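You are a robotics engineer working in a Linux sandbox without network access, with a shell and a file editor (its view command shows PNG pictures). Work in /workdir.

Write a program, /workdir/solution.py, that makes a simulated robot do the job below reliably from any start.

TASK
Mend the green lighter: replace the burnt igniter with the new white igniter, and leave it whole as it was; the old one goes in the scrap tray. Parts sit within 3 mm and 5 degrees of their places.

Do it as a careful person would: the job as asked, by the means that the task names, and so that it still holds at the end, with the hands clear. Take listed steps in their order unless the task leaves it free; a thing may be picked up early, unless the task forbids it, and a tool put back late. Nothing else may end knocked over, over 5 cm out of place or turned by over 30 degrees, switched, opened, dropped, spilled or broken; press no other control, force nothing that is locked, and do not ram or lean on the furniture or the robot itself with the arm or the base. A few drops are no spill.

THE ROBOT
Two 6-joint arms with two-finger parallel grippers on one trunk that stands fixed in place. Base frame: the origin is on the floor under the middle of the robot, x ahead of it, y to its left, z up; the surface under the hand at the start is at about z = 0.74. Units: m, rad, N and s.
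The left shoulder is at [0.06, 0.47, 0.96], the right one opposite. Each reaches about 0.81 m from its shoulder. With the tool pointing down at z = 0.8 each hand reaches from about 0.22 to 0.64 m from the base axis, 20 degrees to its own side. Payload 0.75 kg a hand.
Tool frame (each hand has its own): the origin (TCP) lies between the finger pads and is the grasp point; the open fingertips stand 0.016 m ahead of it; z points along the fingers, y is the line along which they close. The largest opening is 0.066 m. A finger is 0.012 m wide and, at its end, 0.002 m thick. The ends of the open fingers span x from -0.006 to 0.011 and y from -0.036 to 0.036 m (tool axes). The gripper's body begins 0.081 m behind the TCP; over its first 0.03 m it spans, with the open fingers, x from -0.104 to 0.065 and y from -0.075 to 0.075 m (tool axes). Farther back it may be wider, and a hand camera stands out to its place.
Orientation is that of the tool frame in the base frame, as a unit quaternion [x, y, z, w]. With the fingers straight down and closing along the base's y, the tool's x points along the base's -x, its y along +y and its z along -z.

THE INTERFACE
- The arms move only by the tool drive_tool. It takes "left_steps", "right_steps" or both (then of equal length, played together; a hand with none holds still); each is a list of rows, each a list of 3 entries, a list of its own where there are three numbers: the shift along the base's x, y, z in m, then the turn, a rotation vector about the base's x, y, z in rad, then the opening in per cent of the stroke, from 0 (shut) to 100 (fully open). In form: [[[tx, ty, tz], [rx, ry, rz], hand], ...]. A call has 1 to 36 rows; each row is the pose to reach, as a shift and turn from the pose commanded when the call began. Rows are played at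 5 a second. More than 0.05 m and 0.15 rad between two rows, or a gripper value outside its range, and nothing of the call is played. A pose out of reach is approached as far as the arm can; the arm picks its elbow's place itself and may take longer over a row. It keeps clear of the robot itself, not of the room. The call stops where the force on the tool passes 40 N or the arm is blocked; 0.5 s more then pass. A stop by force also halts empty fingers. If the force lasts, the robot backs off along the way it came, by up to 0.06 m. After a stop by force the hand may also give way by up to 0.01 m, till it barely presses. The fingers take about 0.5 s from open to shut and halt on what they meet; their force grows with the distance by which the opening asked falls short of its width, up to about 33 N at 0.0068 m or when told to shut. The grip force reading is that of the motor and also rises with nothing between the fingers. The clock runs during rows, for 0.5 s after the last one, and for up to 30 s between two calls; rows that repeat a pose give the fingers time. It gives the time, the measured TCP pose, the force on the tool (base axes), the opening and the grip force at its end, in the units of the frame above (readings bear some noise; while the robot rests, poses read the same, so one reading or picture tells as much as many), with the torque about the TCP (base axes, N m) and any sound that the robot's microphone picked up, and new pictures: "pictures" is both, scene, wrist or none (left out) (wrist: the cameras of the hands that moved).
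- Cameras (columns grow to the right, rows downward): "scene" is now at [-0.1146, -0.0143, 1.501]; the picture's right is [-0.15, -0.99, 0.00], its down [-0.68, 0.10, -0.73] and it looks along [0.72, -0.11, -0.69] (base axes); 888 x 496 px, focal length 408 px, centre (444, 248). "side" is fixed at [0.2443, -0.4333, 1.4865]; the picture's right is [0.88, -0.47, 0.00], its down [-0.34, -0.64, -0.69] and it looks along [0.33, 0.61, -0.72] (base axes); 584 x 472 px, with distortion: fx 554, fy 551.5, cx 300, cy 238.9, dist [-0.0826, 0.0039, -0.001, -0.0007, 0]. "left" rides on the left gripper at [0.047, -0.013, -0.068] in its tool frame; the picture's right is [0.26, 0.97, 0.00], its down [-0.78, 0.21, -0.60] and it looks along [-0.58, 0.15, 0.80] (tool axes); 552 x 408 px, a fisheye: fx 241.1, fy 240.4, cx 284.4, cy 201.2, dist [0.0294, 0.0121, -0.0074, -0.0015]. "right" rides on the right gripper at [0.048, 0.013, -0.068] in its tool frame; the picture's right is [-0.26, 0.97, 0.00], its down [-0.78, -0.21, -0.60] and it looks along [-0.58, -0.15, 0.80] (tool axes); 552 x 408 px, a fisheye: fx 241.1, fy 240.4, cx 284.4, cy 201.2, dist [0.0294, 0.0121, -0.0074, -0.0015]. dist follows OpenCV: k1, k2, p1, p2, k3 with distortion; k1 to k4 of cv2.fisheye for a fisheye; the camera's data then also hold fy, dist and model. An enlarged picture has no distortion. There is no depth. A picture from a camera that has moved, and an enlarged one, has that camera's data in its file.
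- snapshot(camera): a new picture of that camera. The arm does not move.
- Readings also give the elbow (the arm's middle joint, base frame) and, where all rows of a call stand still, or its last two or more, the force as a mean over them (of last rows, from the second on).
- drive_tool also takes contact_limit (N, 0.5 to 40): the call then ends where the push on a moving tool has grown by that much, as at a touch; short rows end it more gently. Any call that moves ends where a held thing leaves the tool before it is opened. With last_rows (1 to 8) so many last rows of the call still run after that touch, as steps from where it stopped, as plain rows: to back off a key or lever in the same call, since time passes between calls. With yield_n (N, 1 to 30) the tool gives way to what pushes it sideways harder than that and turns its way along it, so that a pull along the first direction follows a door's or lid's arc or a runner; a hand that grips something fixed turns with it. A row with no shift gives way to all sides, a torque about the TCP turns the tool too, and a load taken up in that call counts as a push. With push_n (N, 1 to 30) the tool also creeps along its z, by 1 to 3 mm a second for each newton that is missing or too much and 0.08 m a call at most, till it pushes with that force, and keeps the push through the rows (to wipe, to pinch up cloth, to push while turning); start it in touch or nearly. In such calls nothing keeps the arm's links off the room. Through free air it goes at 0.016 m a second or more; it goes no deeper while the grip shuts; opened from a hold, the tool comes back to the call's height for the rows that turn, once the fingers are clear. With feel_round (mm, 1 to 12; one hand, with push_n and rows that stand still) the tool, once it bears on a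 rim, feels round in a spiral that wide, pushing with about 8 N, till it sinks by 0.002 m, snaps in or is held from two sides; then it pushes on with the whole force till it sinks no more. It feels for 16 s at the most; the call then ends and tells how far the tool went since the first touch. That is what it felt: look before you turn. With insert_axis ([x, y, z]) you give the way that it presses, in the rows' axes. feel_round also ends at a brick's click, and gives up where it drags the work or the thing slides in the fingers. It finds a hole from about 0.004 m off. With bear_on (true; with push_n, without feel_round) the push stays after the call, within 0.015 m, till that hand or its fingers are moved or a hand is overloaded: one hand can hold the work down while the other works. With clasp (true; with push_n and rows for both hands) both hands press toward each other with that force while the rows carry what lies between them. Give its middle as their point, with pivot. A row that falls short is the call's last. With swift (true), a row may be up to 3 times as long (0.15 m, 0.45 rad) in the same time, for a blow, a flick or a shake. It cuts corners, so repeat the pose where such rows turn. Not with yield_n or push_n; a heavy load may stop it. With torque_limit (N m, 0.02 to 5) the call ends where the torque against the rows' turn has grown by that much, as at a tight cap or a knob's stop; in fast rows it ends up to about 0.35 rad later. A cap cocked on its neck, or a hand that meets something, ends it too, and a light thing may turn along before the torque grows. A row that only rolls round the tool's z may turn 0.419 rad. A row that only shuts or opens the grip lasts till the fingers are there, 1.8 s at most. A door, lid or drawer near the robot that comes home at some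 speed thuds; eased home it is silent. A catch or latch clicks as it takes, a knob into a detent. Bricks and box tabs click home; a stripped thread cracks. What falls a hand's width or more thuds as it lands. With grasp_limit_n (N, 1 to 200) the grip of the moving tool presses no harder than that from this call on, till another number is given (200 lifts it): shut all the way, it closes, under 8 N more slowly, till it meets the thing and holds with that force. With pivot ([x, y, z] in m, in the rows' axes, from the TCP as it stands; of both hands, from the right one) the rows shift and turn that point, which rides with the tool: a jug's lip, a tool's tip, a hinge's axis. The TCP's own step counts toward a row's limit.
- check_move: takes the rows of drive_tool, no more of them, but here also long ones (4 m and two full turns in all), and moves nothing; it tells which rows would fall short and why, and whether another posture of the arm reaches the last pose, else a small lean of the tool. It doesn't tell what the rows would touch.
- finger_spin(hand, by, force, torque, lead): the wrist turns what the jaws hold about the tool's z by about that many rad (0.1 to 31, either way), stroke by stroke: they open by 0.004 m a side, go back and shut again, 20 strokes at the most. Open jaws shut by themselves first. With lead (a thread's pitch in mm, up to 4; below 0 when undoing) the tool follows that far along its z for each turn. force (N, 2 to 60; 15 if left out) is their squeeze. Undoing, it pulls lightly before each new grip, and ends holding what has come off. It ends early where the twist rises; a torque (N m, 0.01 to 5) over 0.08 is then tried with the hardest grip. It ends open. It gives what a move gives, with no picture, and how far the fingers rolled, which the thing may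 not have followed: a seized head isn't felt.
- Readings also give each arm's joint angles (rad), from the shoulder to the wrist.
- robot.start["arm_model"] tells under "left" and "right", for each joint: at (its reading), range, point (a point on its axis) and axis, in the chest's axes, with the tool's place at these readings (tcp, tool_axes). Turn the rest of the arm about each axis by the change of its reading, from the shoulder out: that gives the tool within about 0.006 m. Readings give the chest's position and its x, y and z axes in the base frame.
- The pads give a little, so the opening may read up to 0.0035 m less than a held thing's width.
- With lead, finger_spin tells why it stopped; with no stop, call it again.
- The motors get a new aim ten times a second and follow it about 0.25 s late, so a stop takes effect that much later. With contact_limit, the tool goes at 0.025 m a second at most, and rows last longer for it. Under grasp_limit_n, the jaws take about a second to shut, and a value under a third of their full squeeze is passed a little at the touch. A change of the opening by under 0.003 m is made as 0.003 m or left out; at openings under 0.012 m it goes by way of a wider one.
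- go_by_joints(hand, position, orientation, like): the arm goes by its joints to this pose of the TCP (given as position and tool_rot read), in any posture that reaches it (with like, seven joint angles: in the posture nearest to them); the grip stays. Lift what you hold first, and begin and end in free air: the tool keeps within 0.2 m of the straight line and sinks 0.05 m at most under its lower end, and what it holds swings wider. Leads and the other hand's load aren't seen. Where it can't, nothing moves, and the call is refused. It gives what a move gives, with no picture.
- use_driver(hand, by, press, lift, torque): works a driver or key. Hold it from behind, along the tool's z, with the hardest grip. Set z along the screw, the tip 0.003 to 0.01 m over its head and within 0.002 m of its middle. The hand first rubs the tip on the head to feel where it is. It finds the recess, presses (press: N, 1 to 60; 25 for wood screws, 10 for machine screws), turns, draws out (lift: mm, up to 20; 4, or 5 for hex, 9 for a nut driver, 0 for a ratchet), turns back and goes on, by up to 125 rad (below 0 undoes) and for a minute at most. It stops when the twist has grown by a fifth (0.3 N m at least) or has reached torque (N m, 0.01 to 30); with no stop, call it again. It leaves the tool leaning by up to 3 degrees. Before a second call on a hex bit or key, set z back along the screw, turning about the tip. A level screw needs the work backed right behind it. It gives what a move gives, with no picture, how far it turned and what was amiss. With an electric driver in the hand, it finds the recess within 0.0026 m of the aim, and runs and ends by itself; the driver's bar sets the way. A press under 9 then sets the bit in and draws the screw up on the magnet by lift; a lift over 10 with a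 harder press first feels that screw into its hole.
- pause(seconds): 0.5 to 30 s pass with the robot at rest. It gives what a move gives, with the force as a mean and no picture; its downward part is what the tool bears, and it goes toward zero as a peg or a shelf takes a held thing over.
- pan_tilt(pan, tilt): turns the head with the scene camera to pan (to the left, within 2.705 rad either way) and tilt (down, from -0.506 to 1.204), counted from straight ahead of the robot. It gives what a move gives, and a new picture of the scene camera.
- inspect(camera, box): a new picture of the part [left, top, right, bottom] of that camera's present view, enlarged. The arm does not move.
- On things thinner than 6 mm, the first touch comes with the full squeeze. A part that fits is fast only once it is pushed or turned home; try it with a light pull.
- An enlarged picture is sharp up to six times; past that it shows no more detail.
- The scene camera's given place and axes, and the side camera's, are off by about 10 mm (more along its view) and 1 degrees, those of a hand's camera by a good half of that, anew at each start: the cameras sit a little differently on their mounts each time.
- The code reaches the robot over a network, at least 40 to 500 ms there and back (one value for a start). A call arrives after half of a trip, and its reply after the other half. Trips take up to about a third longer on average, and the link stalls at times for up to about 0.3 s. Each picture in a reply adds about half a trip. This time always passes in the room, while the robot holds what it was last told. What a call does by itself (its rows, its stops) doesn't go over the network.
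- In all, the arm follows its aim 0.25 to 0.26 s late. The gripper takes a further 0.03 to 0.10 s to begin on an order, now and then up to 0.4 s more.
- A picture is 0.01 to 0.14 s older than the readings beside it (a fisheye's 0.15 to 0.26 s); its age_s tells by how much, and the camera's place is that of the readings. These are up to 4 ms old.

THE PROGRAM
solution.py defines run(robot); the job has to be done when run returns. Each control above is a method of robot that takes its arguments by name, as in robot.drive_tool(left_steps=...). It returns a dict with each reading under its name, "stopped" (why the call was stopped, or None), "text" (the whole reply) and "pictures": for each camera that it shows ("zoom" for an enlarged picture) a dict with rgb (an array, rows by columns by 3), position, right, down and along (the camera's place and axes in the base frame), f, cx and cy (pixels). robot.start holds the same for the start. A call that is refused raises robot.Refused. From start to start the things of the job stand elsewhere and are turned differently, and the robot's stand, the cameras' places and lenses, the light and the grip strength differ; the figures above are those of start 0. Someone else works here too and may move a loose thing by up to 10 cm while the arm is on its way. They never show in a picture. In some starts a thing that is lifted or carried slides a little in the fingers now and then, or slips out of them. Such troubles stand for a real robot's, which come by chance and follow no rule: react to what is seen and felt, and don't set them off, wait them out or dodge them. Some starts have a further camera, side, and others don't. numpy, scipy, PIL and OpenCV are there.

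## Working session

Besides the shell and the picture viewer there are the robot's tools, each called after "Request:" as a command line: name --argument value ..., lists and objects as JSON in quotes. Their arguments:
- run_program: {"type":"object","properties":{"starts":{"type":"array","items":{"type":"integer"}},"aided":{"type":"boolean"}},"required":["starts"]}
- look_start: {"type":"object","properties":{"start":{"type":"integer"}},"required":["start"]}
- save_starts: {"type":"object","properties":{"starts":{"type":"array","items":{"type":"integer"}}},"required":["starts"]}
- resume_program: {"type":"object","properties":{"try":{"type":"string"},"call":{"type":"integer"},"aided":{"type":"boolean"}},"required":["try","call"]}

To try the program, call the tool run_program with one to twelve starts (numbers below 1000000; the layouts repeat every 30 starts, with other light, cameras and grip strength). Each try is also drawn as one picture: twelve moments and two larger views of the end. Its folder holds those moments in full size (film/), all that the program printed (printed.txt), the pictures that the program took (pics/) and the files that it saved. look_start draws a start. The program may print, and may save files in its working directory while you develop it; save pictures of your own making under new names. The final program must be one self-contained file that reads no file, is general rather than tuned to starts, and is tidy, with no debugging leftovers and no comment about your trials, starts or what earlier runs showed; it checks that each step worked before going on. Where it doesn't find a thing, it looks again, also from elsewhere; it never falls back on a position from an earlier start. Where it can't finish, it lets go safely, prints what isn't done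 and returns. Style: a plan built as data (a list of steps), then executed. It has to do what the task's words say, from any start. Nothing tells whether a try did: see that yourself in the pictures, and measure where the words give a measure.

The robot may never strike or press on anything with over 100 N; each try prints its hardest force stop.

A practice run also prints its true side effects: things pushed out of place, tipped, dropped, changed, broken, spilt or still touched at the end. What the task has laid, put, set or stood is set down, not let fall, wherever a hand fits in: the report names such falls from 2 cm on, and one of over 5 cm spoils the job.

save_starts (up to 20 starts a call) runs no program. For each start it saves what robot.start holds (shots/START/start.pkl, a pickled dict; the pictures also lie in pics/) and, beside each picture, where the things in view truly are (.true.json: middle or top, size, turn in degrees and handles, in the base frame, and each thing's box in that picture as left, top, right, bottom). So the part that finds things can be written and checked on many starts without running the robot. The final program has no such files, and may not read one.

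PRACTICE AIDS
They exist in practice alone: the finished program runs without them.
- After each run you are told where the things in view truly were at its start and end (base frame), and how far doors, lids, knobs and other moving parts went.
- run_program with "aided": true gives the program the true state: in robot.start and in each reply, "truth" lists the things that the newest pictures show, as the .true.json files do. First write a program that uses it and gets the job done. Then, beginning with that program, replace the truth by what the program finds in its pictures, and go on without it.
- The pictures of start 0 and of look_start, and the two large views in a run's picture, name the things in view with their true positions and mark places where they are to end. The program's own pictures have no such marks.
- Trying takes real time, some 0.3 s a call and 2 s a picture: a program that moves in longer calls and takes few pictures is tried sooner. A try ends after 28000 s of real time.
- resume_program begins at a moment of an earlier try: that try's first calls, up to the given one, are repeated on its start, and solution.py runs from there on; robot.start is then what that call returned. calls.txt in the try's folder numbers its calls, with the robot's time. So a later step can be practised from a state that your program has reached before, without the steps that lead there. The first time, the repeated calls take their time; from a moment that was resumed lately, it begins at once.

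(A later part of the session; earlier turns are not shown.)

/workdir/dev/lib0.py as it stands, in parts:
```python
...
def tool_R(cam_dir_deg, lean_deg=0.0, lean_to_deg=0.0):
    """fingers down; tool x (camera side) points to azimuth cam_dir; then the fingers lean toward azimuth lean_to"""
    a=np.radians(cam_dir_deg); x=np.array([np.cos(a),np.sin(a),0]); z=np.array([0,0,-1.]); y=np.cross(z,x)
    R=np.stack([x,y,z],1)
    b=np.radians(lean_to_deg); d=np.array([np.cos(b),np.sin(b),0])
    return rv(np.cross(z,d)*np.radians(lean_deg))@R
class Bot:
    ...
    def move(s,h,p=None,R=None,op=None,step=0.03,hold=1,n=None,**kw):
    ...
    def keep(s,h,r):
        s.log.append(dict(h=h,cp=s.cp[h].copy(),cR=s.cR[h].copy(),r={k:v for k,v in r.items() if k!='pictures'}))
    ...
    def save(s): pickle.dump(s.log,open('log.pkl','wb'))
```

View /tmp/m.png

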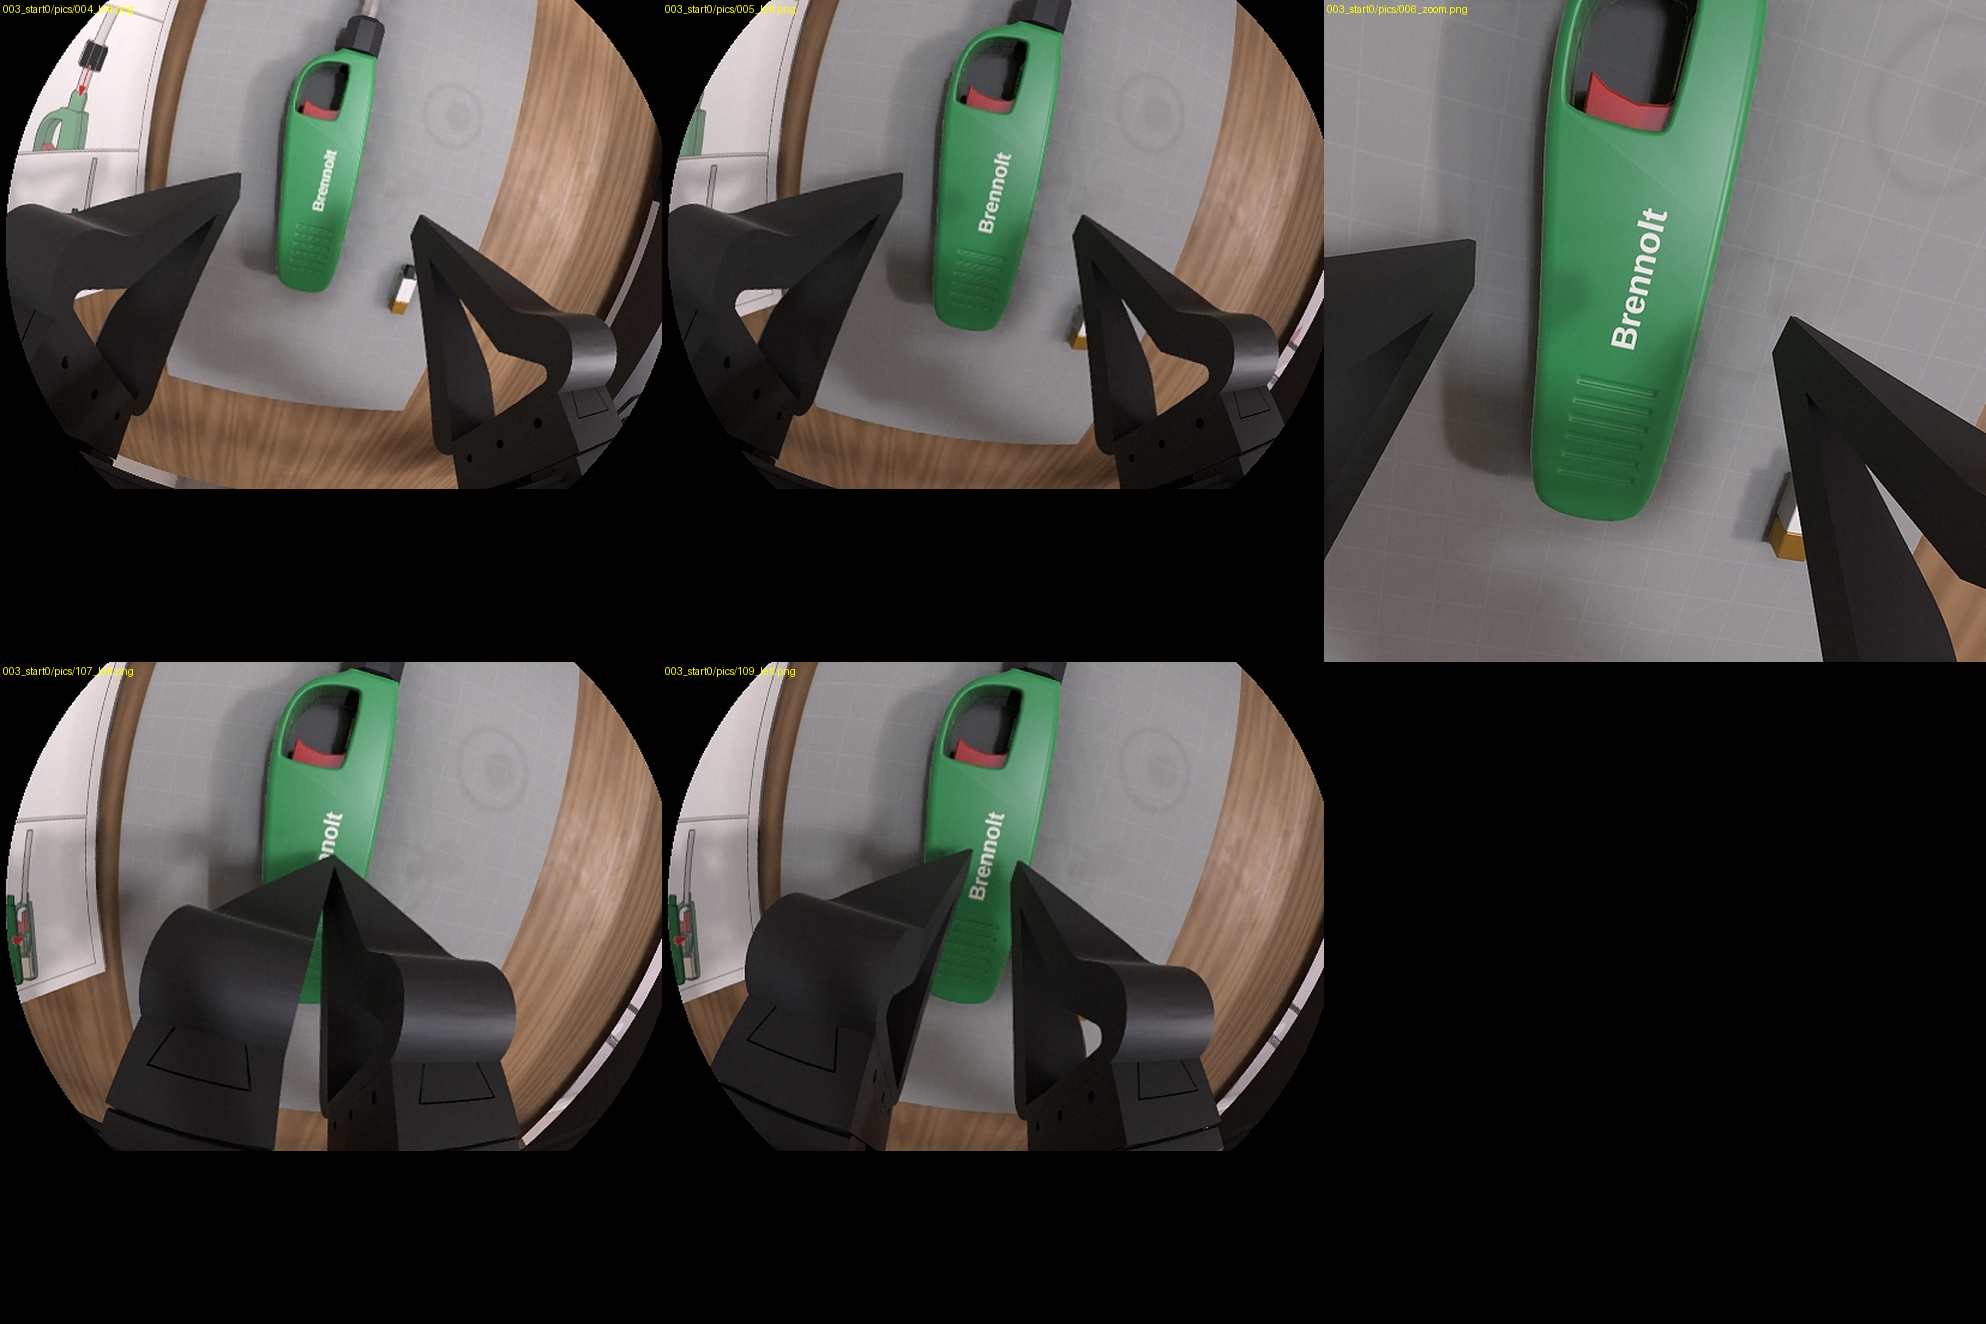

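```bash
cd /workdir; cat > dev/kin.py <<'EOF'
import numpy as np
from scipy.spatial.transform import Rotation as Rot
def rv(v): return Rot.from_rotvec(v).as_matrix()
def logr(R): return Rot.from_matrix(R).as_rotvec()
J6=[0,1,3,4,5,6]
class Kin:
    def __init__(s,m,chest=(0,0,0.96)):
        s.at=np.array(m['at'])[J6]; s.pt=np.array(m['point'])[J6]+chest; s.ax=np.array(m['axis'])[J6]
        s.ax/=np.linalg.norm(s.ax,axis=1)[:,None]
        s.tcp=np.array(m['tcp'])+chest; s.R=Rot.from_matrix(np.array(m['tool_axes']).T).as_matrix(); s.range=np.array(m['range'])[J6]
    def fk(s,q):
        R=np.eye(3); t=np.zeros(3); A=[];P=[]
        for i in range(6):
            A.append(R@s.ax[i]); P.append(R@s.pt[i]+t)
            Ri=rv(s.ax[i]*(q[i]-s.at[i])); t=t+R@(s.pt[i]-Ri@s.pt[i]); R=R@Ri
        p=R@s.tcp+t; A=np.array(A);P=np.array(P)
        return p,R@s.R,np.vstack([np.cross(A,p-P).T,A.T])
    def ik(s,p,R,q):
        q=np.array(q,float)
        for i in range(50):
            p1,R1,J=s.fk(q); e=np.r_[p-p1,logr(R@R1.T)]
            if np.abs(e).max()<1e-7: break
            d=np.linalg.solve(J.T@J+1e-6*np.eye(6),J.T@e); q+=d/max(1,np.abs(d).max()/0.3)
        return q
EOF
cat > /tmp/a.py <<'EOF'
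import sys,pickle; sys.path.insert(0,'/workdir/dev')
from kin import *
np.set_printoptions(precision=4, suppress=True, linewidth=160)
st=pickle.load(open('shots/0/start.pkl','rb')); K=Kin(st['arm_model']['left'])
log=[l for l in pickle.load(open('runs/003_start0/log.pkl','rb')) if l['h']=='left']
print(np.linalg.norm(np.diff(K.pt,axis=0),axis=1), np.linalg.norm(K.tcp-K.pt[4]))
D=[];Q=[];QC=[];T=[]
for l in log:
    r=l['r']; q=np.array(r['left_joint angles'])[J6]
    p,R,J=K.fk(q); pm=np.array(r['left_position']); Rm=Rot.from_quat(r['left_tool_rot']).as_matrix()
    D.append(np.r_[p-pm,logr(R@Rm.T)])
    Q.append(K.ik(pm,Rm,q)); QC.append(K.ik(l['cp'],l['cR'],q)); T.append(-J.T@np.r_[r['left_contact_force'],r['left_moment']])
D=np.array(D);Q=np.array(Q);QC=np.array(QC);T=np.array(T)
print(D.mean(0),D.std(0))
Q2=np.array([np.array(l['r']['left_joint angles'])[J6] for l in log])
import cv2
img=np.full((900,1500,3),255,np.uint8)
for j in range(6):
    ox,oy=(j%3)*500,(j//3)*450
    e=QC[:,j]-Q2[:,j]; k=np.polyfit(e[2:],-T[2:,j],1); print(j,'err range',e[2:].min(),e[2:].max(),'K',k, 'res',np.std(np.polyval(k,e[2:])+T[2:,j]))
    m=Q2[2:,j].mean()
    for A,c in ((QC,(0,0,255)),(Q2,(255,0,0))):
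        pts=np.c_[ox+np.arange(len(A)-2)*5.5,oy+225-(A[2:,j]-m)*3000].astype(np.int32); cv2.polylines(img,[pts],False,c,1)
    cv2.putText(img,str(j),(ox+5,oy+20),0,0.6,(0,0,0))
cv2.imwrite('/tmp/m.png',img)
EOF
python3 /tmp/a.py
```

```text
[0.0481 0.3059 0.2    0.1    0.1047] 0.19971206773753056
[-0.0001 -0.0001 -0.      0.0001  0.0001  0.    ] [0.0002 0.0004 0.0003 0.0008 0.001  0.0012]
0 err range -0.010634350075185817 -0.0015947616718403612 K [-61.1947  -0.3848] res 0.56273017501009
1 err range -0.03564808175836531 0.011887459529654198 K [0.2232 0.2487] res 1.2558466097536463
2 err range -0.025366442414604284 0.001339909262606076 K [-319.7223   -4.0028] res 1.336008109327972
3 err range 0.019623870676261812 0.026083632599912254 K [56.5387 -1.3142] res 0.16721243184784174
4 err range -0.008621270597552577 0.006265563910903937 K [129.7249  -0.0594] res 1.440433293213282
5 err range -0.021845919501797484 -0.012584402064900635 K [-1.2589 -0.0238] res 0.024861028391386628
```

View /tmp/m.png

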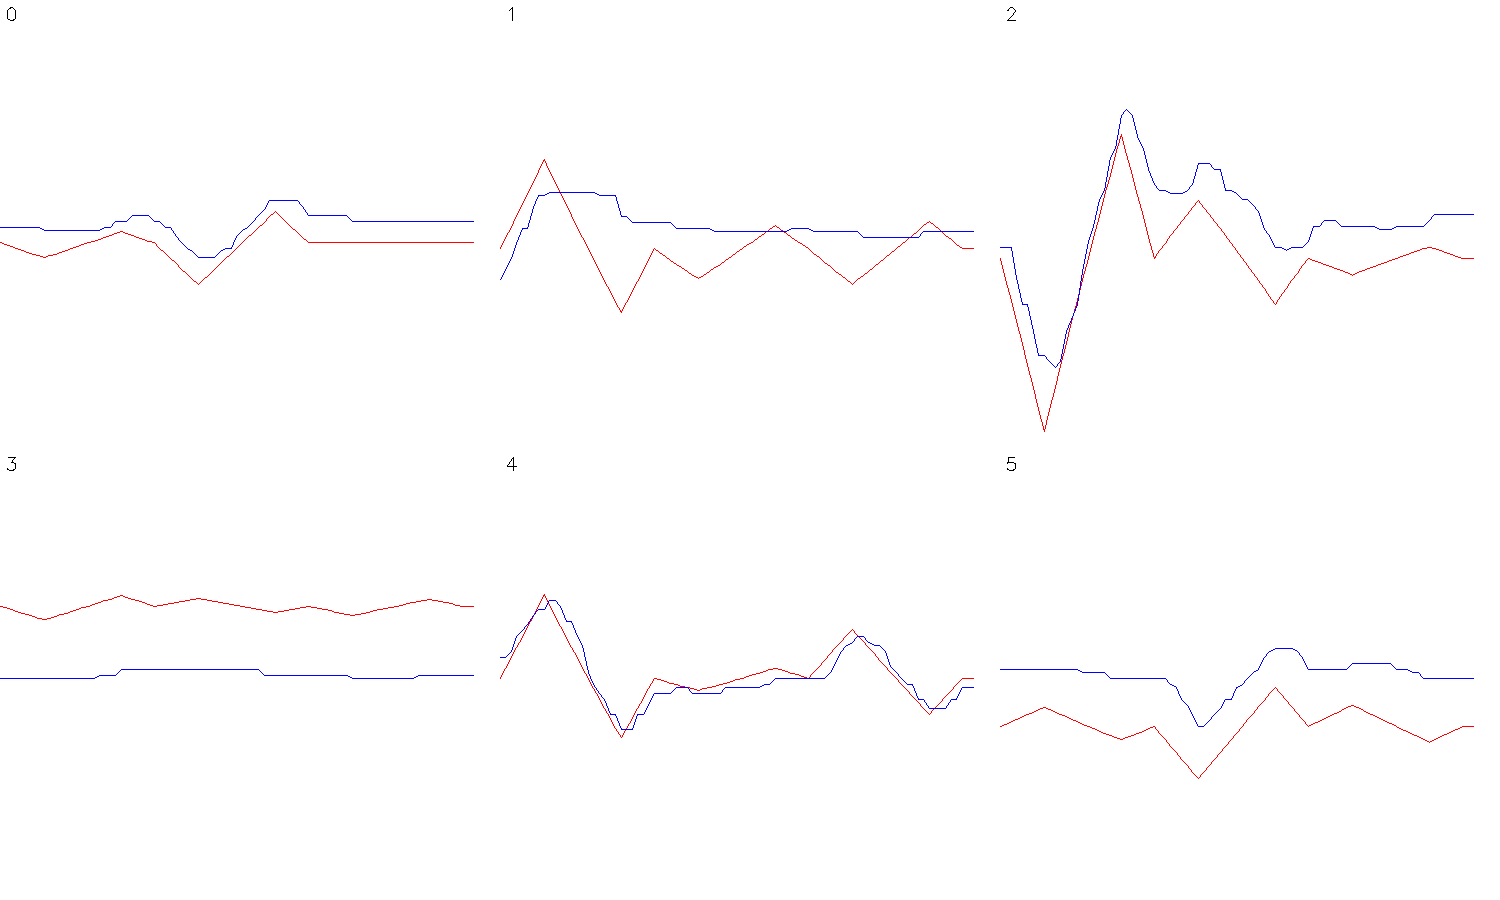

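```bash
cd /workdir; cat >> /tmp/a.py <<'EOF'
W=np.array([np.r_[l['r']['left_contact_force'],l['r']['left_moment']] for l in log])
E=(QC-Q2)
A=np.c_[E[2:],np.ones(len(E)-2)]
c=np.linalg.lstsq(A,W[2:],rcond=None)[0]; print(c.T); print('res',(A@c-W[2:]).std(0))
c=np.linalg.lstsq(A,T[2:],rcond=None)[0]; print(c.T); print('res',(A@c-T[2:]).std(0))
for i in range(2,32,2): print(E[i]*1e3,T[i],W[i,3:])
print(K.fk(Q2[10])[2])
EOF
python3 /tmp/a.py | tail -n +9
```

```text
[[-218.183  -317.2524 1004.3977 1026.955   554.1797  138.3249  -12.2436]
 [ 108.9454  108.9092 -371.9965 -245.1662 -243.353    56.0655    3.4249]
 [  19.1141  148.795   128.529    35.0304   -8.1405   62.924     2.7484]
 [  -0.5417   -0.1948    2.6424   17.8777   -5.4652   -4.4322   -0.4429]
 [   7.0774   -0.4635    8.4122    4.0483  -15.633   -12.4813   -0.1563]
 [  -1.4831    0.3923   -3.4487  -13.4824    5.0071   -3.4405    0.1937]]
res [2.8959 1.0496 0.5738 0.0297 0.0861 0.0343]
[[  0.6783 -22.9318  57.3943 113.2178  19.1899  56.5259  -1.0606]
 [-30.4494  32.4355 220.7214 177.0704  95.4724  70.4754  -0.2069]
 [-76.5698 -58.5407 352.3774 331.5497 191.618   71.4514  -2.9472]
 [  7.9258  -1.4295 -31.9356  10.1144 -20.9232  10.4004  -0.3807]
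 [-53.3244 -64.4767 202.3857 199.5982 134.3749  36.65    -2.2211]
 [ -0.8259  -0.1923   0.5346  11.2792   0.3007   7.3127  -0.1282]]
res [0.347  0.5953 0.9466 0.1115 0.5449 0.0224]
[ -5.1103  10.1195  -3.5373  24.1898  -6.8556 -19.1346] [ 0.3115  2.03    1.3792 -0.0669  0.2195  0.0148] [ 0.12  0.13 -0.06]
[ -6.3445  10.3983 -17.6602  23.041   -2.0582 -17.5693] [-1.1913 -1.2069 -4.0497  0.2113 -2.8555  0.0047] [-0.01 -0.22  0.07]
[ -7.5702   7.7823 -12.9988  21.8971  -2.1579 -15.9686] [-1.057  -1.1192 -4.0409  0.1954 -2.9024 -0.0009] [-0.07 -0.23  0.08]
[ -8.7874   8.2768 -18.5637  20.7581  -0.1496 -14.3308] [-0.7789 -1.5477 -4.0641  0.3266 -2.7546  0.0115] [-0.04 -0.21  0.06]
[ -8.9963  11.8875 -25.3664  19.6239   4.9722 -12.654 ] [-0.9046 -1.3756 -3.766   0.1671 -2.5918 -0.0451] [-0.08 -0.18  0.11]
[ -7.7874   3.2768  -6.5638  20.7581  -5.1496 -14.3308] [-0.7319  0.113  -1.066  -0.1331 -1.0764 -0.0134] [ 0.    0.1  -0.02]
[ -6.5702  -4.2177  -3.9988  21.8971  -5.1579 -15.9686] [ 0.5047  2.4168  2.9521 -0.2743  1.3961 -0.0085] [ 0.08  0.2  -0.06]
[ -5.3445 -11.6017   1.3399  23.041   -7.0583 -17.5694] [ 0.8644  1.3764  2.7707 -0.0892  1.7018  0.0011] [ 0.09  0.2  -0.07]
[ -4.1103 -18.8805  -5.5374  24.1897  -1.8555 -18.1346] [ 0.7857  0.8561  3.0449 -0.1237  2.1406  0.0176] [ 0.07  0.18 -0.08]
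[ -2.8674 -25.0589  -5.6206  24.3435  -1.5546 -19.6659] [ 0.9828  0.8509  3.5807 -0.107   2.5811  0.004 ] [ 0.11  0.19 -0.07]
[ -2.6158 -32.1414  -5.9006  25.5023  -1.1598 -19.1646] [ 0.6596  0.533   3.8758 -0.2342  2.9411  0.0369] [ 0.06  0.15 -0.09]
[ -3.3555 -32.1323  -6.3692  24.6662  -2.675  -20.6319] [ 1.1363  0.3367  3.8666 -0.0746  3.0035  0.0166] [ 0.1   0.18 -0.08]
[ -6.6158 -23.1414 -19.9006  23.5023   3.8402 -19.1646] [-0.1746 -2.2101 -1.5182  0.2205 -0.2458 -0.0261] [ 0.   -0.13  0.07]
[ -7.8674 -16.0589 -22.6206  22.3435   5.4454 -17.6659] [-0.2751 -2.1319 -2.6176  0.3077 -1.189  -0.0056] [-0.04 -0.16  0.06]
[ -7.1103  -8.8805 -24.5374  21.1897   5.1445 -16.1346] [-0.4217 -1.7438 -2.5424  0.2199 -1.2931 -0.0175] [-0.06 -0.18  0.08]
[[-0.2496 -0.1336 -0.2773 -0.0373 -0.1954 -0.    ]
 [-0.512   0.0482  0.1    -0.1669  0.0395 -0.0001]
 [-0.     -0.5663 -0.3013  0.0573 -0.0121  0.    ]
 [ 0.      0.3391  0.3391 -0.8804  0.2066  0.0065]
 [ 0.      0.9407  0.9407  0.3174  0.9255  0.323 ]
 [-1.      0.      0.      0.3524 -0.3173  0.9464]]
```

```bash
cd /workdir; cat >> /tmp/a.py <<'EOF'
print('-----')
for name in ('pinv','full','full_damp'):
  A=[];y=[]
  for i in range(2,len(E)):
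    J=K.fk(Q2[i])[2]
    if name=='pinv': P=np.linalg.pinv(J[:3].T)
    elif name=='full': P=np.linalg.inv(J.T)[:3]
    else: P=(np.linalg.inv(J@J.T+1e-3*np.eye(6))@J)[:3]
    A.append(np.c_[-P*E[i],np.eye(3)]); y.append(W[i,:3])
  A=np.vstack(A);y=np.concatenate(y); c=np.linalg.lstsq(A,y,rcond=None)[0]; print(name,c,(A@c-y).reshape(-1,3).std(0))
EOF
python3 /tmp/a.py | tail -n 4
```

```text
-----
pinv [    66.1254    113.4281    596.6768    -62.8926    364.3931 109181.4851     14.2971     -5.0297     -0.5704] [3.561  1.3751 1.5862]
full [ 32.5494  94.289  132.7737 623.4881 -77.1304  17.6076   1.3687   1.942   -3.8498] [3.0334 1.1819 1.0315]
full_damp [ 31.2849 101.1548 143.8306 675.1537 -79.3053  17.8012   1.521    1.9349  -4.0726] [3.0411 1.1959 1.033 ]
```

```bash
cd /workdir; cat > dev/e2.py <<'EOF'
def run(robot):
    b=Bot(robot); h='left'; K=Kin(robot.start['arm_model'][h])
    b.move('right',[0.33,-0.25,1.0])
    R=tool_R(-90,20,-90)
    b.move(h,[0.50,0.27,0.95],R)
    b.move(h,[0.57,0.22,0.86],R)
    q0=K.ik(b.cp[h],b.cR[h],np.array(b.last['left_joint angles'])[J6])
    for j in range(6):
        st=[0.003,0.006,0.004,0.004,0.004,0.005][j]
        q=q0.copy()
        for d in [1]*8+[-1]*16+[1]*16+[-1]*8:
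            q[j]+=d*st; p,R,_=K.fk(q); b.move(h,p,R,hold=0); b.log[-1]['j']=j
    b.save()
EOF
cat dev/lib0.py dev/kin.py dev/e2.py > solution.py
```

```text
(no output)
```

Request:
run_program --starts '[0,1,2]'

```text
start 0: the program ran to its end; ended at 244 s after 291 calls; force stops 0; side effects: none; picture: runs/004_start0/film.png
truly, at the start (base frame, m): white igniter middle [0.485, 0.285, 0.757], turned -90.0 degrees; red trigger middle [0.574, 0.172, 0.764], turned -90.0 degrees; green case cover middle [0.572, 0.202, 0.771], turned -90.0 degrees; nose collar middle [0.565, 0.116, 0.764], turned 88.0 degrees; scrap tray top [0.485, -0.135, 0.755], turned -90.0 degrees; scrap tray middle [0.485, -0.135, 0.762], turned -90.0 degrees; green lighter middle [0.572, 0.146, 0.76], turned -90.0 degrees; gas lighter board middle [0.555, 0.12, 0.745], turned -90.0 degrees
truly, at the end (base frame, m): white igniter middle [0.485, 0.285, 0.757], turned -90.0 degrees; red trigger middle [0.574, 0.172, 0.764], turned -90.0 degrees; green case cover middle [0.572, 0.202, 0.771], turned -90.0 degrees; nose collar middle [0.565, 0.116, 0.764], turned 88.0 degrees; scrap tray top [0.485, -0.135, 0.755], turned -90.0 degrees; green lighter middle [0.572, 0.146, 0.76], turned -90.0 degrees; gas lighter board middle [0.555, 0.12, 0.745], turned -90.0 degrees; gas lighter leaflet middle [0.807, 0.122, 0.873], turned -88.0 degrees; scrap tray middle [0.485, -0.135, 0.762], turned -90.0 degrees

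start 1: the program ran to its end; ended at 312 s after 291 calls; force stops 0; side effects: none; picture: runs/004_start1/film.png
truly, at the start (base frame, m): white igniter middle [0.485, 0.284, 0.757], turned -90.0 degrees; green case cover middle [0.572, 0.202, 0.771], turned -90.0 degrees; nose collar middle [0.565, 0.116, 0.764], turned 88.0 degrees; scrap tray top [0.485, -0.135, 0.755], turned -90.0 degrees; scrap tray middle [0.485, -0.135, 0.762], turned -90.0 degrees; green lighter middle [0.572, 0.146, 0.76], turned -90.0 degrees; gas lighter board middle [0.555, 0.12, 0.745], turned -90.0 degrees
truly, at the end (base frame, m): white igniter middle [0.485, 0.284, 0.757], turned -90.0 degrees; green case cover middle [0.572, 0.202, 0.771], turned -90.0 degrees; nose collar middle [0.565, 0.116, 0.764], turned 88.0 degrees; scrap tray top [0.485, -0.135, 0.755], turned -90.0 degrees; green lighter middle [0.572, 0.146, 0.76], turned -90.0 degrees; gas lighter board middle [0.555, 0.12, 0.745], turned -90.0 degrees; gas lighter leaflet middle [0.813, 0.086, 0.873], turned -91.0 degrees; scrap tray middle [0.485, -0.135, 0.762], turned -90.0 degrees

start 2: the program ran to its end; ended at 253 s after 291 calls; force stops 0; side effects: none; picture: runs/004_start2/film.png
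truly, at the start (base frame, m): white igniter middle [0.485, 0.284, 0.757], turned -90.0 degrees; green case cover middle [0.572, 0.202, 0.771], turned -90.0 degrees; nose collar middle [0.565, 0.116, 0.764], turned 88.0 degrees; scrap tray top [0.485, -0.135, 0.755], turned -90.0 degrees; scrap tray middle [0.485, -0.135, 0.762], turned -90.0 degrees; gas lighter board middle [0.555, 0.12, 0.745], turned -90.0 degrees; green lighter middle [0.572, 0.146, 0.76], turned -90.0 degrees
truly, at the end (base frame, m): white igniter middle [0.485, 0.284, 0.757], turned -90.0 degrees; green case cover middle [0.572, 0.202, 0.771], turned -90.0 degrees; nose collar middle [0.565, 0.116, 0.764], turned 88.0 degrees; scrap tray top [0.485, -0.135, 0.755], turned -90.0 degrees; green lighter middle [0.572, 0.146, 0.76], turned -90.0 degrees; gas lighter board middle [0.555, 0.12, 0.745], turned -90.0 degrees; gas lighter leaflet middle [0.811, 0.068, 0.873], turned -93.0 degrees; scrap tray middle [0.485, -0.135, 0.762], turned -90.0 degrees
```

```bash
cd /workdir; cat > /tmp/a.py <<'EOF'
import sys,pickle,cv2; sys.path.insert(0,'/workdir/dev')
from kin import *
np.set_printoptions(precision=3, suppress=True, linewidth=160)
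img=np.full((600,1800,3),255,np.uint8)
for s,col in ((0,(0,0,255)),(1,(0,150,0)),(2,(255,0,0))):
    st=pickle.load(open(f'shots/{s}/start.pkl','rb')); K=Kin(st['arm_model']['left'])
    log=[l for l in pickle.load(open(f'runs/004_start{s}/log.pkl','rb')) if 'j' in l]
    for j in range(6):
        L=[l for l in log if l['j']==j]
        Q=np.array([K.ik(np.array(l['r']['left_position']),Rot.from_quat(l['r']['left_tool_rot']).as_matrix(),np.array(l['r']['left_joint angles'])[J6]) for l in L])
        Q=np.array([np.array(l['r']['left_joint angles'])[J6] for l in L])
        QC=np.array([K.ik(l['cp'],l['cR'],q) for l,q in zip(L,Q)])
        T=np.array([-K.fk(q)[2].T@np.r_[l['r']['left_contact_force'],l['r']['left_moment']] for l,q in zip(L,Q)])
        m=QC[:,j].mean()
        pts=np.c_[j*300+150+(QC[:,j]-m)*2500,150-(Q[:,j]-m)*2500].astype(np.int32); cv2.polylines(img,[pts],False,col,1)
        pts=np.c_[j*300+150+(QC[:,j]-Q[:,j])*3000,450-(T[:,j])*[60,25,25,150,40,300][j]].astype(np.int32); cv2.polylines(img,[pts],False,col,1)
        cv2.line(img,(j*300,300),(j*300+300,0),(200,200,200))
        e=(QC-Q)[:,j]
        print(s,j,'e',e.min().round(3),e.max().round(3),'T',T[:,j].min().round(2),T[:,j].max().round(2),'others moved',np.ptp(Q,axis=0))
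cv2.imwrite('/tmp/m.png',img)
EOF
python3 /tmp/a.py
```

```text
0 0 e -0.011 -0.001 T -1.08 0.79 others moved [0.042 0.007 0.011 0.007 0.007 0.009]
0 1 e -0.04 0.014 T -3.64 2.58 others moved [0.004 0.054 0.012 0.007 0.014 0.007]
0 2 e -0.016 -0.001 T -3.05 4.27 others moved [0.002 0.014 0.064 0.007 0.018 0.009]
0 3 e 0.015 0.028 T -0.26 0.31 others moved [0.    0.007 0.007 0.063 0.013 0.007]
0 4 e -0.014 0.008 T -2.23 2.08 others moved [0.002 0.002 0.009 0.003 0.061 0.005]
0 5 e -0.024 -0.005 T -0.04 0.08 others moved [0.002 0.002 0.009 0.005 0.011 0.079]
1 0 e -0.011 -0.001 T -1.17 0.66 others moved [0.042 0.011 0.006 0.002 0.007 0.007]
1 1 e -0.049 0.006 T -3.18 1.57 others moved [0.002 0.053 0.008 0.007 0.016 0.008]
1 2 e -0.002 0.014 T -2.89 3.92 others moved [0.    0.019 0.061 0.005 0.012 0.005]
1 3 e 0.015 0.032 T -0.41 0.34 others moved [0.    0.005 0.01  0.056 0.011 0.008]
1 4 e -0.023 0.003 T -1.88 1.88 others moved [0.    0.002 0.01  0.007 0.063 0.008]
1 5 e -0.034 -0.013 T -0.08 0.07 others moved [0.002 0.002 0.006 0.005 0.008 0.073]
2 0 e -0.011 -0.002 T -1.5 1.19 others moved [0.04  0.014 0.02  0.007 0.012 0.007]
2 1 e -0.05 0.004 T -3.58 2.46 others moved [0.004 0.05  0.012 0.007 0.014 0.007]
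2 2 e -0.01 0.009 T -3.5 4.21 others moved [0.002 0.015 0.063 0.007 0.012 0.011]
2 3 e 0.016 0.031 T -0.3 0.48 others moved [0.    0.006 0.007 0.056 0.01  0.005]
2 4 e -0.028 0.003 T -2.6 2.25 others moved [0.    0.001 0.012 0.009 0.052 0.009]
2 5 e -0.031 -0.008 T -0.06 0.06 others moved [0.    0.002 0.007 0.007 0.01  0.072]
```

View /tmp/m.png

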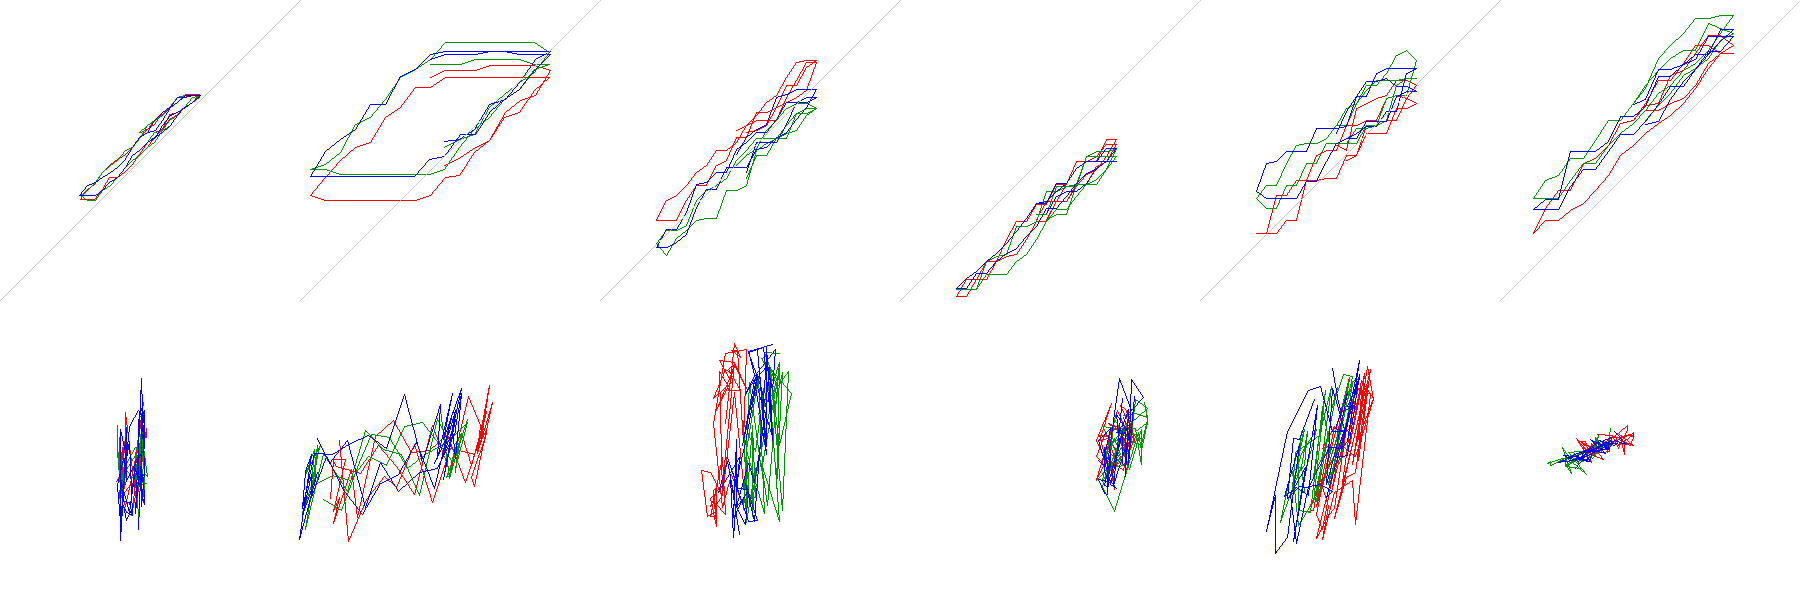

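```bash
cd /workdir; cat > /tmp/b.py <<'EOF'
import sys,pickle,cv2; sys.path.insert(0,'/workdir/dev')
from kin import *
np.set_printoptions(precision=1, suppress=True, linewidth=160)
s=0
st=pickle.load(open(f'shots/{s}/start.pkl','rb')); K=Kin(st['arm_model']['left'])
log=[l for l in pickle.load(open(f'runs/004_start{s}/log.pkl','rb')) if 'j' in l]
L=[l for l in log if l['j']==5][:30]
for l in L:
    q=np.array(l['r']['left_joint angles'])[J6]
    print(q*1e3,np.array(l['r']['left_position'])*1e3,l['r']['left_contact_force'],l['r']['left_moment'])
EOF
python3 /tmp/b.py
```

```text
[ 349.  789. 1080.  333. 1196. 1817.] [565.7 222.1 851.6] [-4.8, 1.5, -0.1] [0.03, -0.07, -0.03]
[ 349.  789. 1080.  333. 1196. 1817.] [565.8 222.  851.7] [-4.7, 1.9, 0.3] [0.02, -0.12, -0.01]
[ 349.  789. 1080.  333. 1194. 1820.] [566.2 222.  851.7] [6.3, -1.4, 0.5] [0.13, 0.19, -0.07]
[ 349.  789. 1080.  333. 1192. 1822.] [566.3 221.6 851.8] [5.7, -1.5, 1.2] [0.1, 0.14, -0.12]
[ 349.  789. 1080.  333. 1192. 1827.] [566.2 221.6 851.8] [4.8, -1.5, 1.2] [0.12, 0.13, -0.13]
[ 349.  789. 1080.  333. 1192. 1836.] [566.2 221.7 851.7] [3.9, -1.9, -0.1] [0.12, 0.17, -0.11]
[ 349.  789. 1080.  333. 1192. 1840.] [566.2 221.7 851.7] [4.2, -1.7, 0.8] [0.09, 0.13, -0.06]
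[ 347.  789. 1080.  333. 1192. 1843.] [566.1 221.7 851.6] [4.2, -1.9, 1.0] [0.08, 0.15, -0.1]
[ 347.  789. 1082.  333. 1190. 1847.] [566.1 221.7 851.6] [-1.9, 0.6, -0.3] [0.03, -0.11, 0.04]
[ 347.  789. 1082.  333. 1192. 1847.] [566.1 221.7 851.6] [-1.5, 1.2, -1.1] [0.03, -0.13, 0.02]
[ 347.  789. 1080.  333. 1196. 1840.] [565.6 222.2 851.5] [-6.9, 2.4, -0.2] [-0.03, -0.19, 0.06]
[ 347.  789. 1080.  333. 1194. 1833.] [565.8 222.2 851.6] [0.6, -0.4, 0.3] [0.14, 0.15, -0.08]
[ 347.  789. 1080.  333. 1194. 1831.] [565.9 222.2 851.6] [1.6, -0.2, 0.8] [0.11, 0.17, -0.05]
[ 347.  789. 1082.  333. 1189. 1820.] [566.6 221.6 851.3] [9.0, -4.3, 0.9] [0.12, 0.21, -0.04]
[ 347.  789. 1082.  335. 1187. 1819.] [566.6 221.6 851.1] [0.9, 0.0, -0.1] [0.04, -0.07, 0.0]
[ 347.  789. 1082.  335. 1190. 1813.] [565.9 221.5 851.3] [-6.6, 2.3, -0.9] [0.0, -0.2, 0.09]
[ 347.  789. 1082.  335. 1190. 1812.] [566.  221.5 851.5] [-6.3, 2.5, -1.1] [0.01, -0.2, 0.06]
[ 347.  789. 1082.  335. 1187. 1803.] [566.7 221.5 851. ] [8.3, -3.9, 0.6] [0.09, 0.2, -0.06]
[ 347.  789. 1084.  335. 1190. 1798.] [566.  221.6 851. ] [-6.9, 1.9, -0.8] [0.03, -0.2, 0.05]
[ 347.  789. 1084.  335. 1190. 1796.] [566.  221.5 851.1] [-2.4, 1.0, -1.1] [0.04, -0.11, 0.06]
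[ 347.  789. 1084.  337. 1187. 1785.] [566.5 221.5 851. ] [9.3, -3.1, 1.3] [0.11, 0.18, -0.07]
[ 347.  789. 1084.  337. 1187. 1785.] [566.4 221.5 850.9] [8.9, -3.8, 2.0] [0.1, 0.14, -0.05]
[ 347.  789. 1084.  337. 1190. 1778.] [565.8 221.8 850.8] [-5.8, 3.1, -1.3] [0.02, -0.2, 0.08]
[ 347.  789. 1086.  337. 1187. 1768.] [566.3 221.6 850.6] [9.9, -3.9, 0.0] [0.12, 0.19, -0.06]
[ 347.  789. 1086.  337. 1185. 1773.] [566.2 221.6 850.6] [5.4, -1.4, 0.4] [0.05, 0.1, -0.08]
[ 347.  789. 1086.  337. 1185. 1773.] [566.2 221.7 850.5] [4.1, -1.1, -0.3] [0.08, 0.1, -0.08]
[ 347.  787. 1086.  337. 1185. 1777.] [566.2 221.7 850.5] [3.5, -1.0, -0.6] [0.05, 0.0, -0.05]
[ 347.  787. 1086.  337. 1185. 1780.] [566.1 221.7 850.4] [4.6, -1.3, -0.1] [0.02, -0.02, -0.04]
[ 347.  787. 1087.  337. 1185. 1785.] [566.1 221.7 850.4] [3.5, -1.6, -0.8] [0.07, -0.01, -0.04]
[ 347.  787. 1087.  337. 1185. 1791.] [566.  221.8 850.4] [2.9, -1.5, -0.9] [0.07, 0.01, -0.02]
```

```bash
cd /workdir; cat > dev/lib1.py <<'EOF'
class Arm:
    """joint-space control with dead-band inversion"""
    WIDTH=np.array([0.005,0.046,0.007,0.005,0.010,0.008])
    def __init__(s,b,h):
        s.b=b; s.h=h; s.K=Kin(b.model[h]); s.read()
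        s.qc=s.K.ik(b.cp[h],b.cR[h],s.q); s.mid=s.qc-s.q
    def read(s):
        b=s.b; s.q=s.K.ik(b.p(s.h),b.R(s.h),np.array(b.last[s.h+'_joint angles'])[J6])
    def play(s,qs,op=None,hold=1,**kw):
        b=s.b;h=s.h; op=b.op[h] if op is None else op
        rows=[]; pp,RR=b.cp[h],b.cR[h]; q0=s.qc
        for q in qs:
            p,R,_=s.K.fk(q)
            n=int(max(1,np.ceil(np.linalg.norm(p-pp)/0.04),np.ceil(np.linalg.norm(logr(R@RR.T))/0.12)))
            for i in range(1,n+1):
                pi,Ri,_=s.K.fk(q0+(q-q0)*i/n)
                rows.append([[round(float(v),4) for v in pi-b.cp[h]],[round(float(v),4) for v in logr(Ri@b.cR[h].T)],float(op)])
            pp,RR,q0=p,R,q
        rows+=[rows[-1]]*hold
        r=b.r.drive_tool(**{h+'_steps':rows},**kw)
        b.last=r; b.cp[h]=b.cp[h]+rows[-1][0]; b.cR[h]=rv(rows[-1][1])@b.cR[h]; b.op[h]=op; s.qc=qs[-1].copy()
        if r['stopped']: print('STOP',r['stopped'])
        s.read(); b.keep(h,r); return r
    def go(s,p,R,op=None,step=0.02,learn=True,**kw):
        s.read(); p0,R0=s.b.p(s.h),s.b.R(s.h); p=np.array(p,float); w=logr(R@R0.T)
        n=int(min(26,max(1,np.ceil(np.linalg.norm(p-p0)/step),np.ceil(np.linalg.norm(w)/0.11))))
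        q=s.q.copy(); e=s.qc-s.q; qs=[]; q00=q.copy(); sg=np.zeros(6)
        for i in range(1,n+1):
            qn=s.K.ik(p0+(p-p0)*i/n,rv(w*i/n)@R0,q); d=qn-q
            mv=np.abs(d)>(0.0007 if n==1 else 0.0003)
            e=np.where(mv,s.mid+np.sign(d)*s.WIDTH/2,e); sg=np.where(mv,np.sign(d),sg)
            q=np.where(mv,qn,q); qs.append(q+e)
        r=s.play(qs,op,**kw)
        if learn and not r['stopped']:
            s.mid=s.mid+np.where(sg!=0,np.clip(q-s.q,-0.02,0.02),0)*0.8
        return r
    def servo(s,p,R,n=4,tol=0.0007,op=None,**kw):
        for i in range(n):
            r=s.go(p,R,op,**kw)
            e=s.b.p(s.h)-p; w=logr(s.b.R(s.h)@R.T)
            if s.b.verbose: print('  servo',i,np.round(e*1e3,1),np.round(np.degrees(w),1),np.round(s.mid*1e3))
            if np.linalg.norm(e)<tol and np.linalg.norm(w)<0.012: break
        return r
def setup(robot):
    b=Bot(robot); b.model=robot.start.get('arm_model',MODEL0); b.verbose=False
    return b,Arm(b,'left'),Arm(b,'right')
EOF
python3 - <<'EOF'
import pickle
st=pickle.load(open('/workdir/shots/0/start.pkl','rb'))
open('/workdir/dev/model0.py','w').write('MODEL0='+repr(st['arm_model'])+'\n')
EOF
cat > dev/mk.sh <<'EOF'
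#!/bin/bash
cd /workdir/dev; cat lib0.py kin.py model0.py lib1.py "$@" > ../solution.py
EOF
chmod +x dev/mk.sh
cat > dev/e3.py <<'EOF'
def run(robot):
    b,L,Rr=setup(robot); h='left'; b.verbose=True
    b.move('right',[0.33,-0.25,1.0])
    R=tool_R(-90,20,-90)
    L.go([0.50,0.27,0.95],R)
    L.servo(np.array([0.52,0.03,0.88]),tool_R(-70,35,-70))
    for op in (100,50,20,0):
        b.move(h,op=op,hold=3,pictures='wrist'); robot.inspect(camera='left',box=[160,110,400,260]); print(op,b.last['left_grip_width'])
    b.move(h,op=100,hold=2)
    for p,R in (([0.57,0.13,0.84],tool_R(-90,20,-90)),([0.57,0.17,0.82],tool_R(-90,20,-90)),([0.57,0.22,0.82],tool_R(-90,20,-90)),([0.57,0.27,0.82],tool_R(-90,20,-90)),([0.57,0.26,0.82],tool_R(-90,0,-90)),([0.55,0.2,0.82],tool_R(180,0,0)),([0.55,0.15,0.82],tool_R(160,15,-20)),([0.485,0.285,0.81],tool_R(-90,0,-90))):
        L.servo(np.array(p),R); robot.snapshot(camera='left')
    b.save()
EOF
dev/mk.sh e3.py
```

```text
(no output)
```

Request:
run_program --starts '[0]' --aided true

```text
start 0: the program ran to its end; ended at 65 s after 55 calls; force stops 0; side effects: none; picture: runs/005_start0/film.png
truly, at the start (base frame, m): white igniter middle [0.485, 0.285, 0.757], turned -90.0 degrees; red trigger middle [0.574, 0.172, 0.764], turned -90.0 degrees; green case cover middle [0.572, 0.202, 0.771], turned -90.0 degrees; nose collar middle [0.565, 0.116, 0.764], turned 88.0 degrees; scrap tray top [0.485, -0.135, 0.755], turned -90.0 degrees; scrap tray middle [0.485, -0.135, 0.762], turned -90.0 degrees; green lighter middle [0.572, 0.146, 0.76], turned -90.0 degrees; gas lighter board middle [0.555, 0.12, 0.745], turned -90.0 degrees
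truly, at the end (base frame, m): white igniter middle [0.485, 0.285, 0.757], turned -90.0 degrees; red trigger middle [0.574, 0.172, 0.764], turned -90.0 degrees; green case cover middle [0.572, 0.202, 0.771], turned -90.0 degrees; nose collar middle [0.565, 0.116, 0.764], turned 88.0 degrees; scrap tray top [0.485, -0.135, 0.755], turned -90.0 degrees; green lighter middle [0.572, 0.146, 0.76], turned -90.0 degrees; gas lighter board middle [0.555, 0.12, 0.745], turned -90.0 degrees; scrap tray middle [0.485, -0.135, 0.762], turned -90.0 degrees; gas lighter leaflet middle [0.807, 0.122, 0.873], turned -88.0 degrees
 0.2  0.4 -0. ] [ -7. -17.   6.  45. -20. -43.]
100 0.0659
50 0.033
20 0.013
0 0.0
  servo 0 [-2.5 -0.4 -4. ] [-0.9  0.2 -0.6] [ -5. -12. -10.  29.  -4. -27.]
  servo 1 [-2.1 -0.2 -3.3] [ 0.1  0.5 -0.7] [ -6. -18.  -7.  26. -11. -20.]
  servo 2 [ 1.6 -1.7  1.3] [-0.4 -0.5  0.2] [ -6. -18.  -5.  24.  -5. -20.]
  servo 3 [-1.3  0.5  0.4] [ 0.   0.1 -0.6] [ -5. -18.  -6.  23.  -9. -12.]
  servo 0 [ 2.8 -1.3  1.9] [-0.4 -0.3  0.2] [ -5. -22.   5.  20. -11. -14.]
  servo 1 [-0.2 -0.1  0.8] [ 0.  -0.4  0.2] [ -6. -16.  -4.  23.  -2. -15.]
  servo 2 [-2.1  0.5 -1.7] [0.2 0.3 0. ] [ -7. -13. -13.  24.   1. -17.]
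  servo 3 [-1.7 -0.1 -1.9] [ 0.2  0.5 -0.2] [ -8. -17. -10.  24.  -7. -18.]
  servo 0 [ 3.7 -0.2  3.8] [-0.4 -0.8  0.3] [ -6. -15.  -5.  22.  -2. -18.]
  servo 1 [-1.5  1.6 -1.1] [ 0.   0.1 -0.1] [ -5. -11. -15.  21.   2. -18.]
  servo 2 [-1.4  0.5 -1.4] [ 0.2  0.6 -0. ] [ -5. -14. -12.  23.  -5. -21.]
  servo 3 [ 2.9 -2.   3.1] [-0.2 -0.8  0.1] [ -5. -12.  -8.  24.   1. -23.]
  servo 0 [-0.3 -1.7  1.8] [-0.2 -0.5 -0.1] [ -7.  -6. -15.  21.   9. -20.]
  servo 1 [-3.6  1.3 -3.6] [ 0.2  1.  -0.3] [ -6. -10. -17.  22.  -1. -18.]
  servo 2 [ 1.1 -0.5  0.9] [-0.1 -0.4  0.1] [ -6.  -9. -18.  20.   4. -17.]
  servo 3 [-0.7 -0.1 -1.9] [0.2 0.4 0. ] [ -6. -13. -14.  23.  -0. -20.]
  servo 0 [-1.8  0.1 -1.7] [-0.   0.3 -0.2] [ -6. -13. -20.  21.   1. -18.]
  servo 1 [-1.1 -0.4 -0.7] [-0.   0.3 -0.2] [ -6. -13. -19.  19.  -3. -16.]
  servo 2 [ 2.2 -1.5  2.2] [-0.2 -0.7 -0.1] [ -6. -10. -18.  20.   4. -16.]
  servo 3 [-1.7 -0.1 -0.5] [0.2 0.4 0.2] [ -8. -11. -18.  21.  -2. -16.]
  servo 0 [-1.1  1.2 -2.3] [-1.3  0.5 -0.1] [ -0.  -5. -34.   5.  13.  -1.]
  servo 1 [-1.  -0.1 -0.4] [-0.5  0.3  0.3] [  2.  -4. -38.  -3.  14.  -2.]
  servo 2 [-0.5 -0.3 -0.4] [-0.2  0.   0. ] [  2.  -2. -43.  -6.  19.  -2.]
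  servo 3 [0.6 0.1 0.2] [ 0.1 -0.1  0. ] [  2.  -3. -41.  -4.  18.  -3.]
  servo 0 [ 3.7 -2.8  3. ] [-0.2 -0.6 -0.5] [  1.  -7. -25.  -3.  16.   3.]
  servo 1 [ 1.7 -2.1  1.9] [-0.6 -0.3  0.2] [  1.  -8. -20.  -7.  20.   2.]
  servo 2 [-2.1  2.2 -1.2] [ 0.3  0.5 -0.3] [  1.  -8. -27.  -9.  17.   9.]
  servo 3 [-0.3  1.2 -1.5] [ 0.  -0.   0.4] [  2.  -7. -33.  -6.  22.   3.]
  servo 0 [ 5.1 -2.5  7.8] [ 0.9 -0.7 -0.2] [ -5.  -6. -17.  10.   6. -12.]
  servo 1 [ 1.1 -0.7  0.9] [ 0.7  0.1 -0.2] [ -9. -10.  -6.  20.  -6. -20.]
  servo 2 [ 1.5 -0.7  2.9] [-0.2 -0.4 -0.2] [ -9.  -6.  -5.  19.  -5. -16.]
  servo 3 [-2.1  2.4 -2.9] [0.5 0.8 0.2] [ -9. -11.  -5.  21. -13. -18.]
```

```bash
cd /workdir; cat > dev/e4.py <<'EOF'
def run(robot):
    b,L,Rr=setup(robot); h='left'
    b.move('right',[0.33,-0.25,1.0])
    R=tool_R(-90,20,-90)
    L.go([0.50,0.27,0.95],R); L.go([0.57,0.22,0.85],R)
    q0=L.q.copy()
    def t(tag,d,w,n,k=1):
        for i in range(n):
            r=robot.drive_tool(left_steps=[[d,w,100]]*k); b.last=r; L.read()
            print(tag,np.round((np.array(r['left_joint angles'])[J6]-q0)*1e3).astype(int),np.round((b.p(h)-[0.57,0.22,0.85])*1e3,1),r['left_contact_force'],r['left_moment'])
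    t('zero',[0,0,0],[0,0,0],6)
    t('x.1',[0.0001,0,0],[0,0,0],6)
    t('rz',[0,0,0],[0,0,0.001],8)
    t('rz-',[0,0,0],[0,0,-0.005],8)
    t('ry',[0,0,0],[0,0.002,0],8)
    t('ry-',[0,0,0],[0,-0.002,0],8,3)
EOF
dev/mk.sh e4.py
```

```text
(no output)
```

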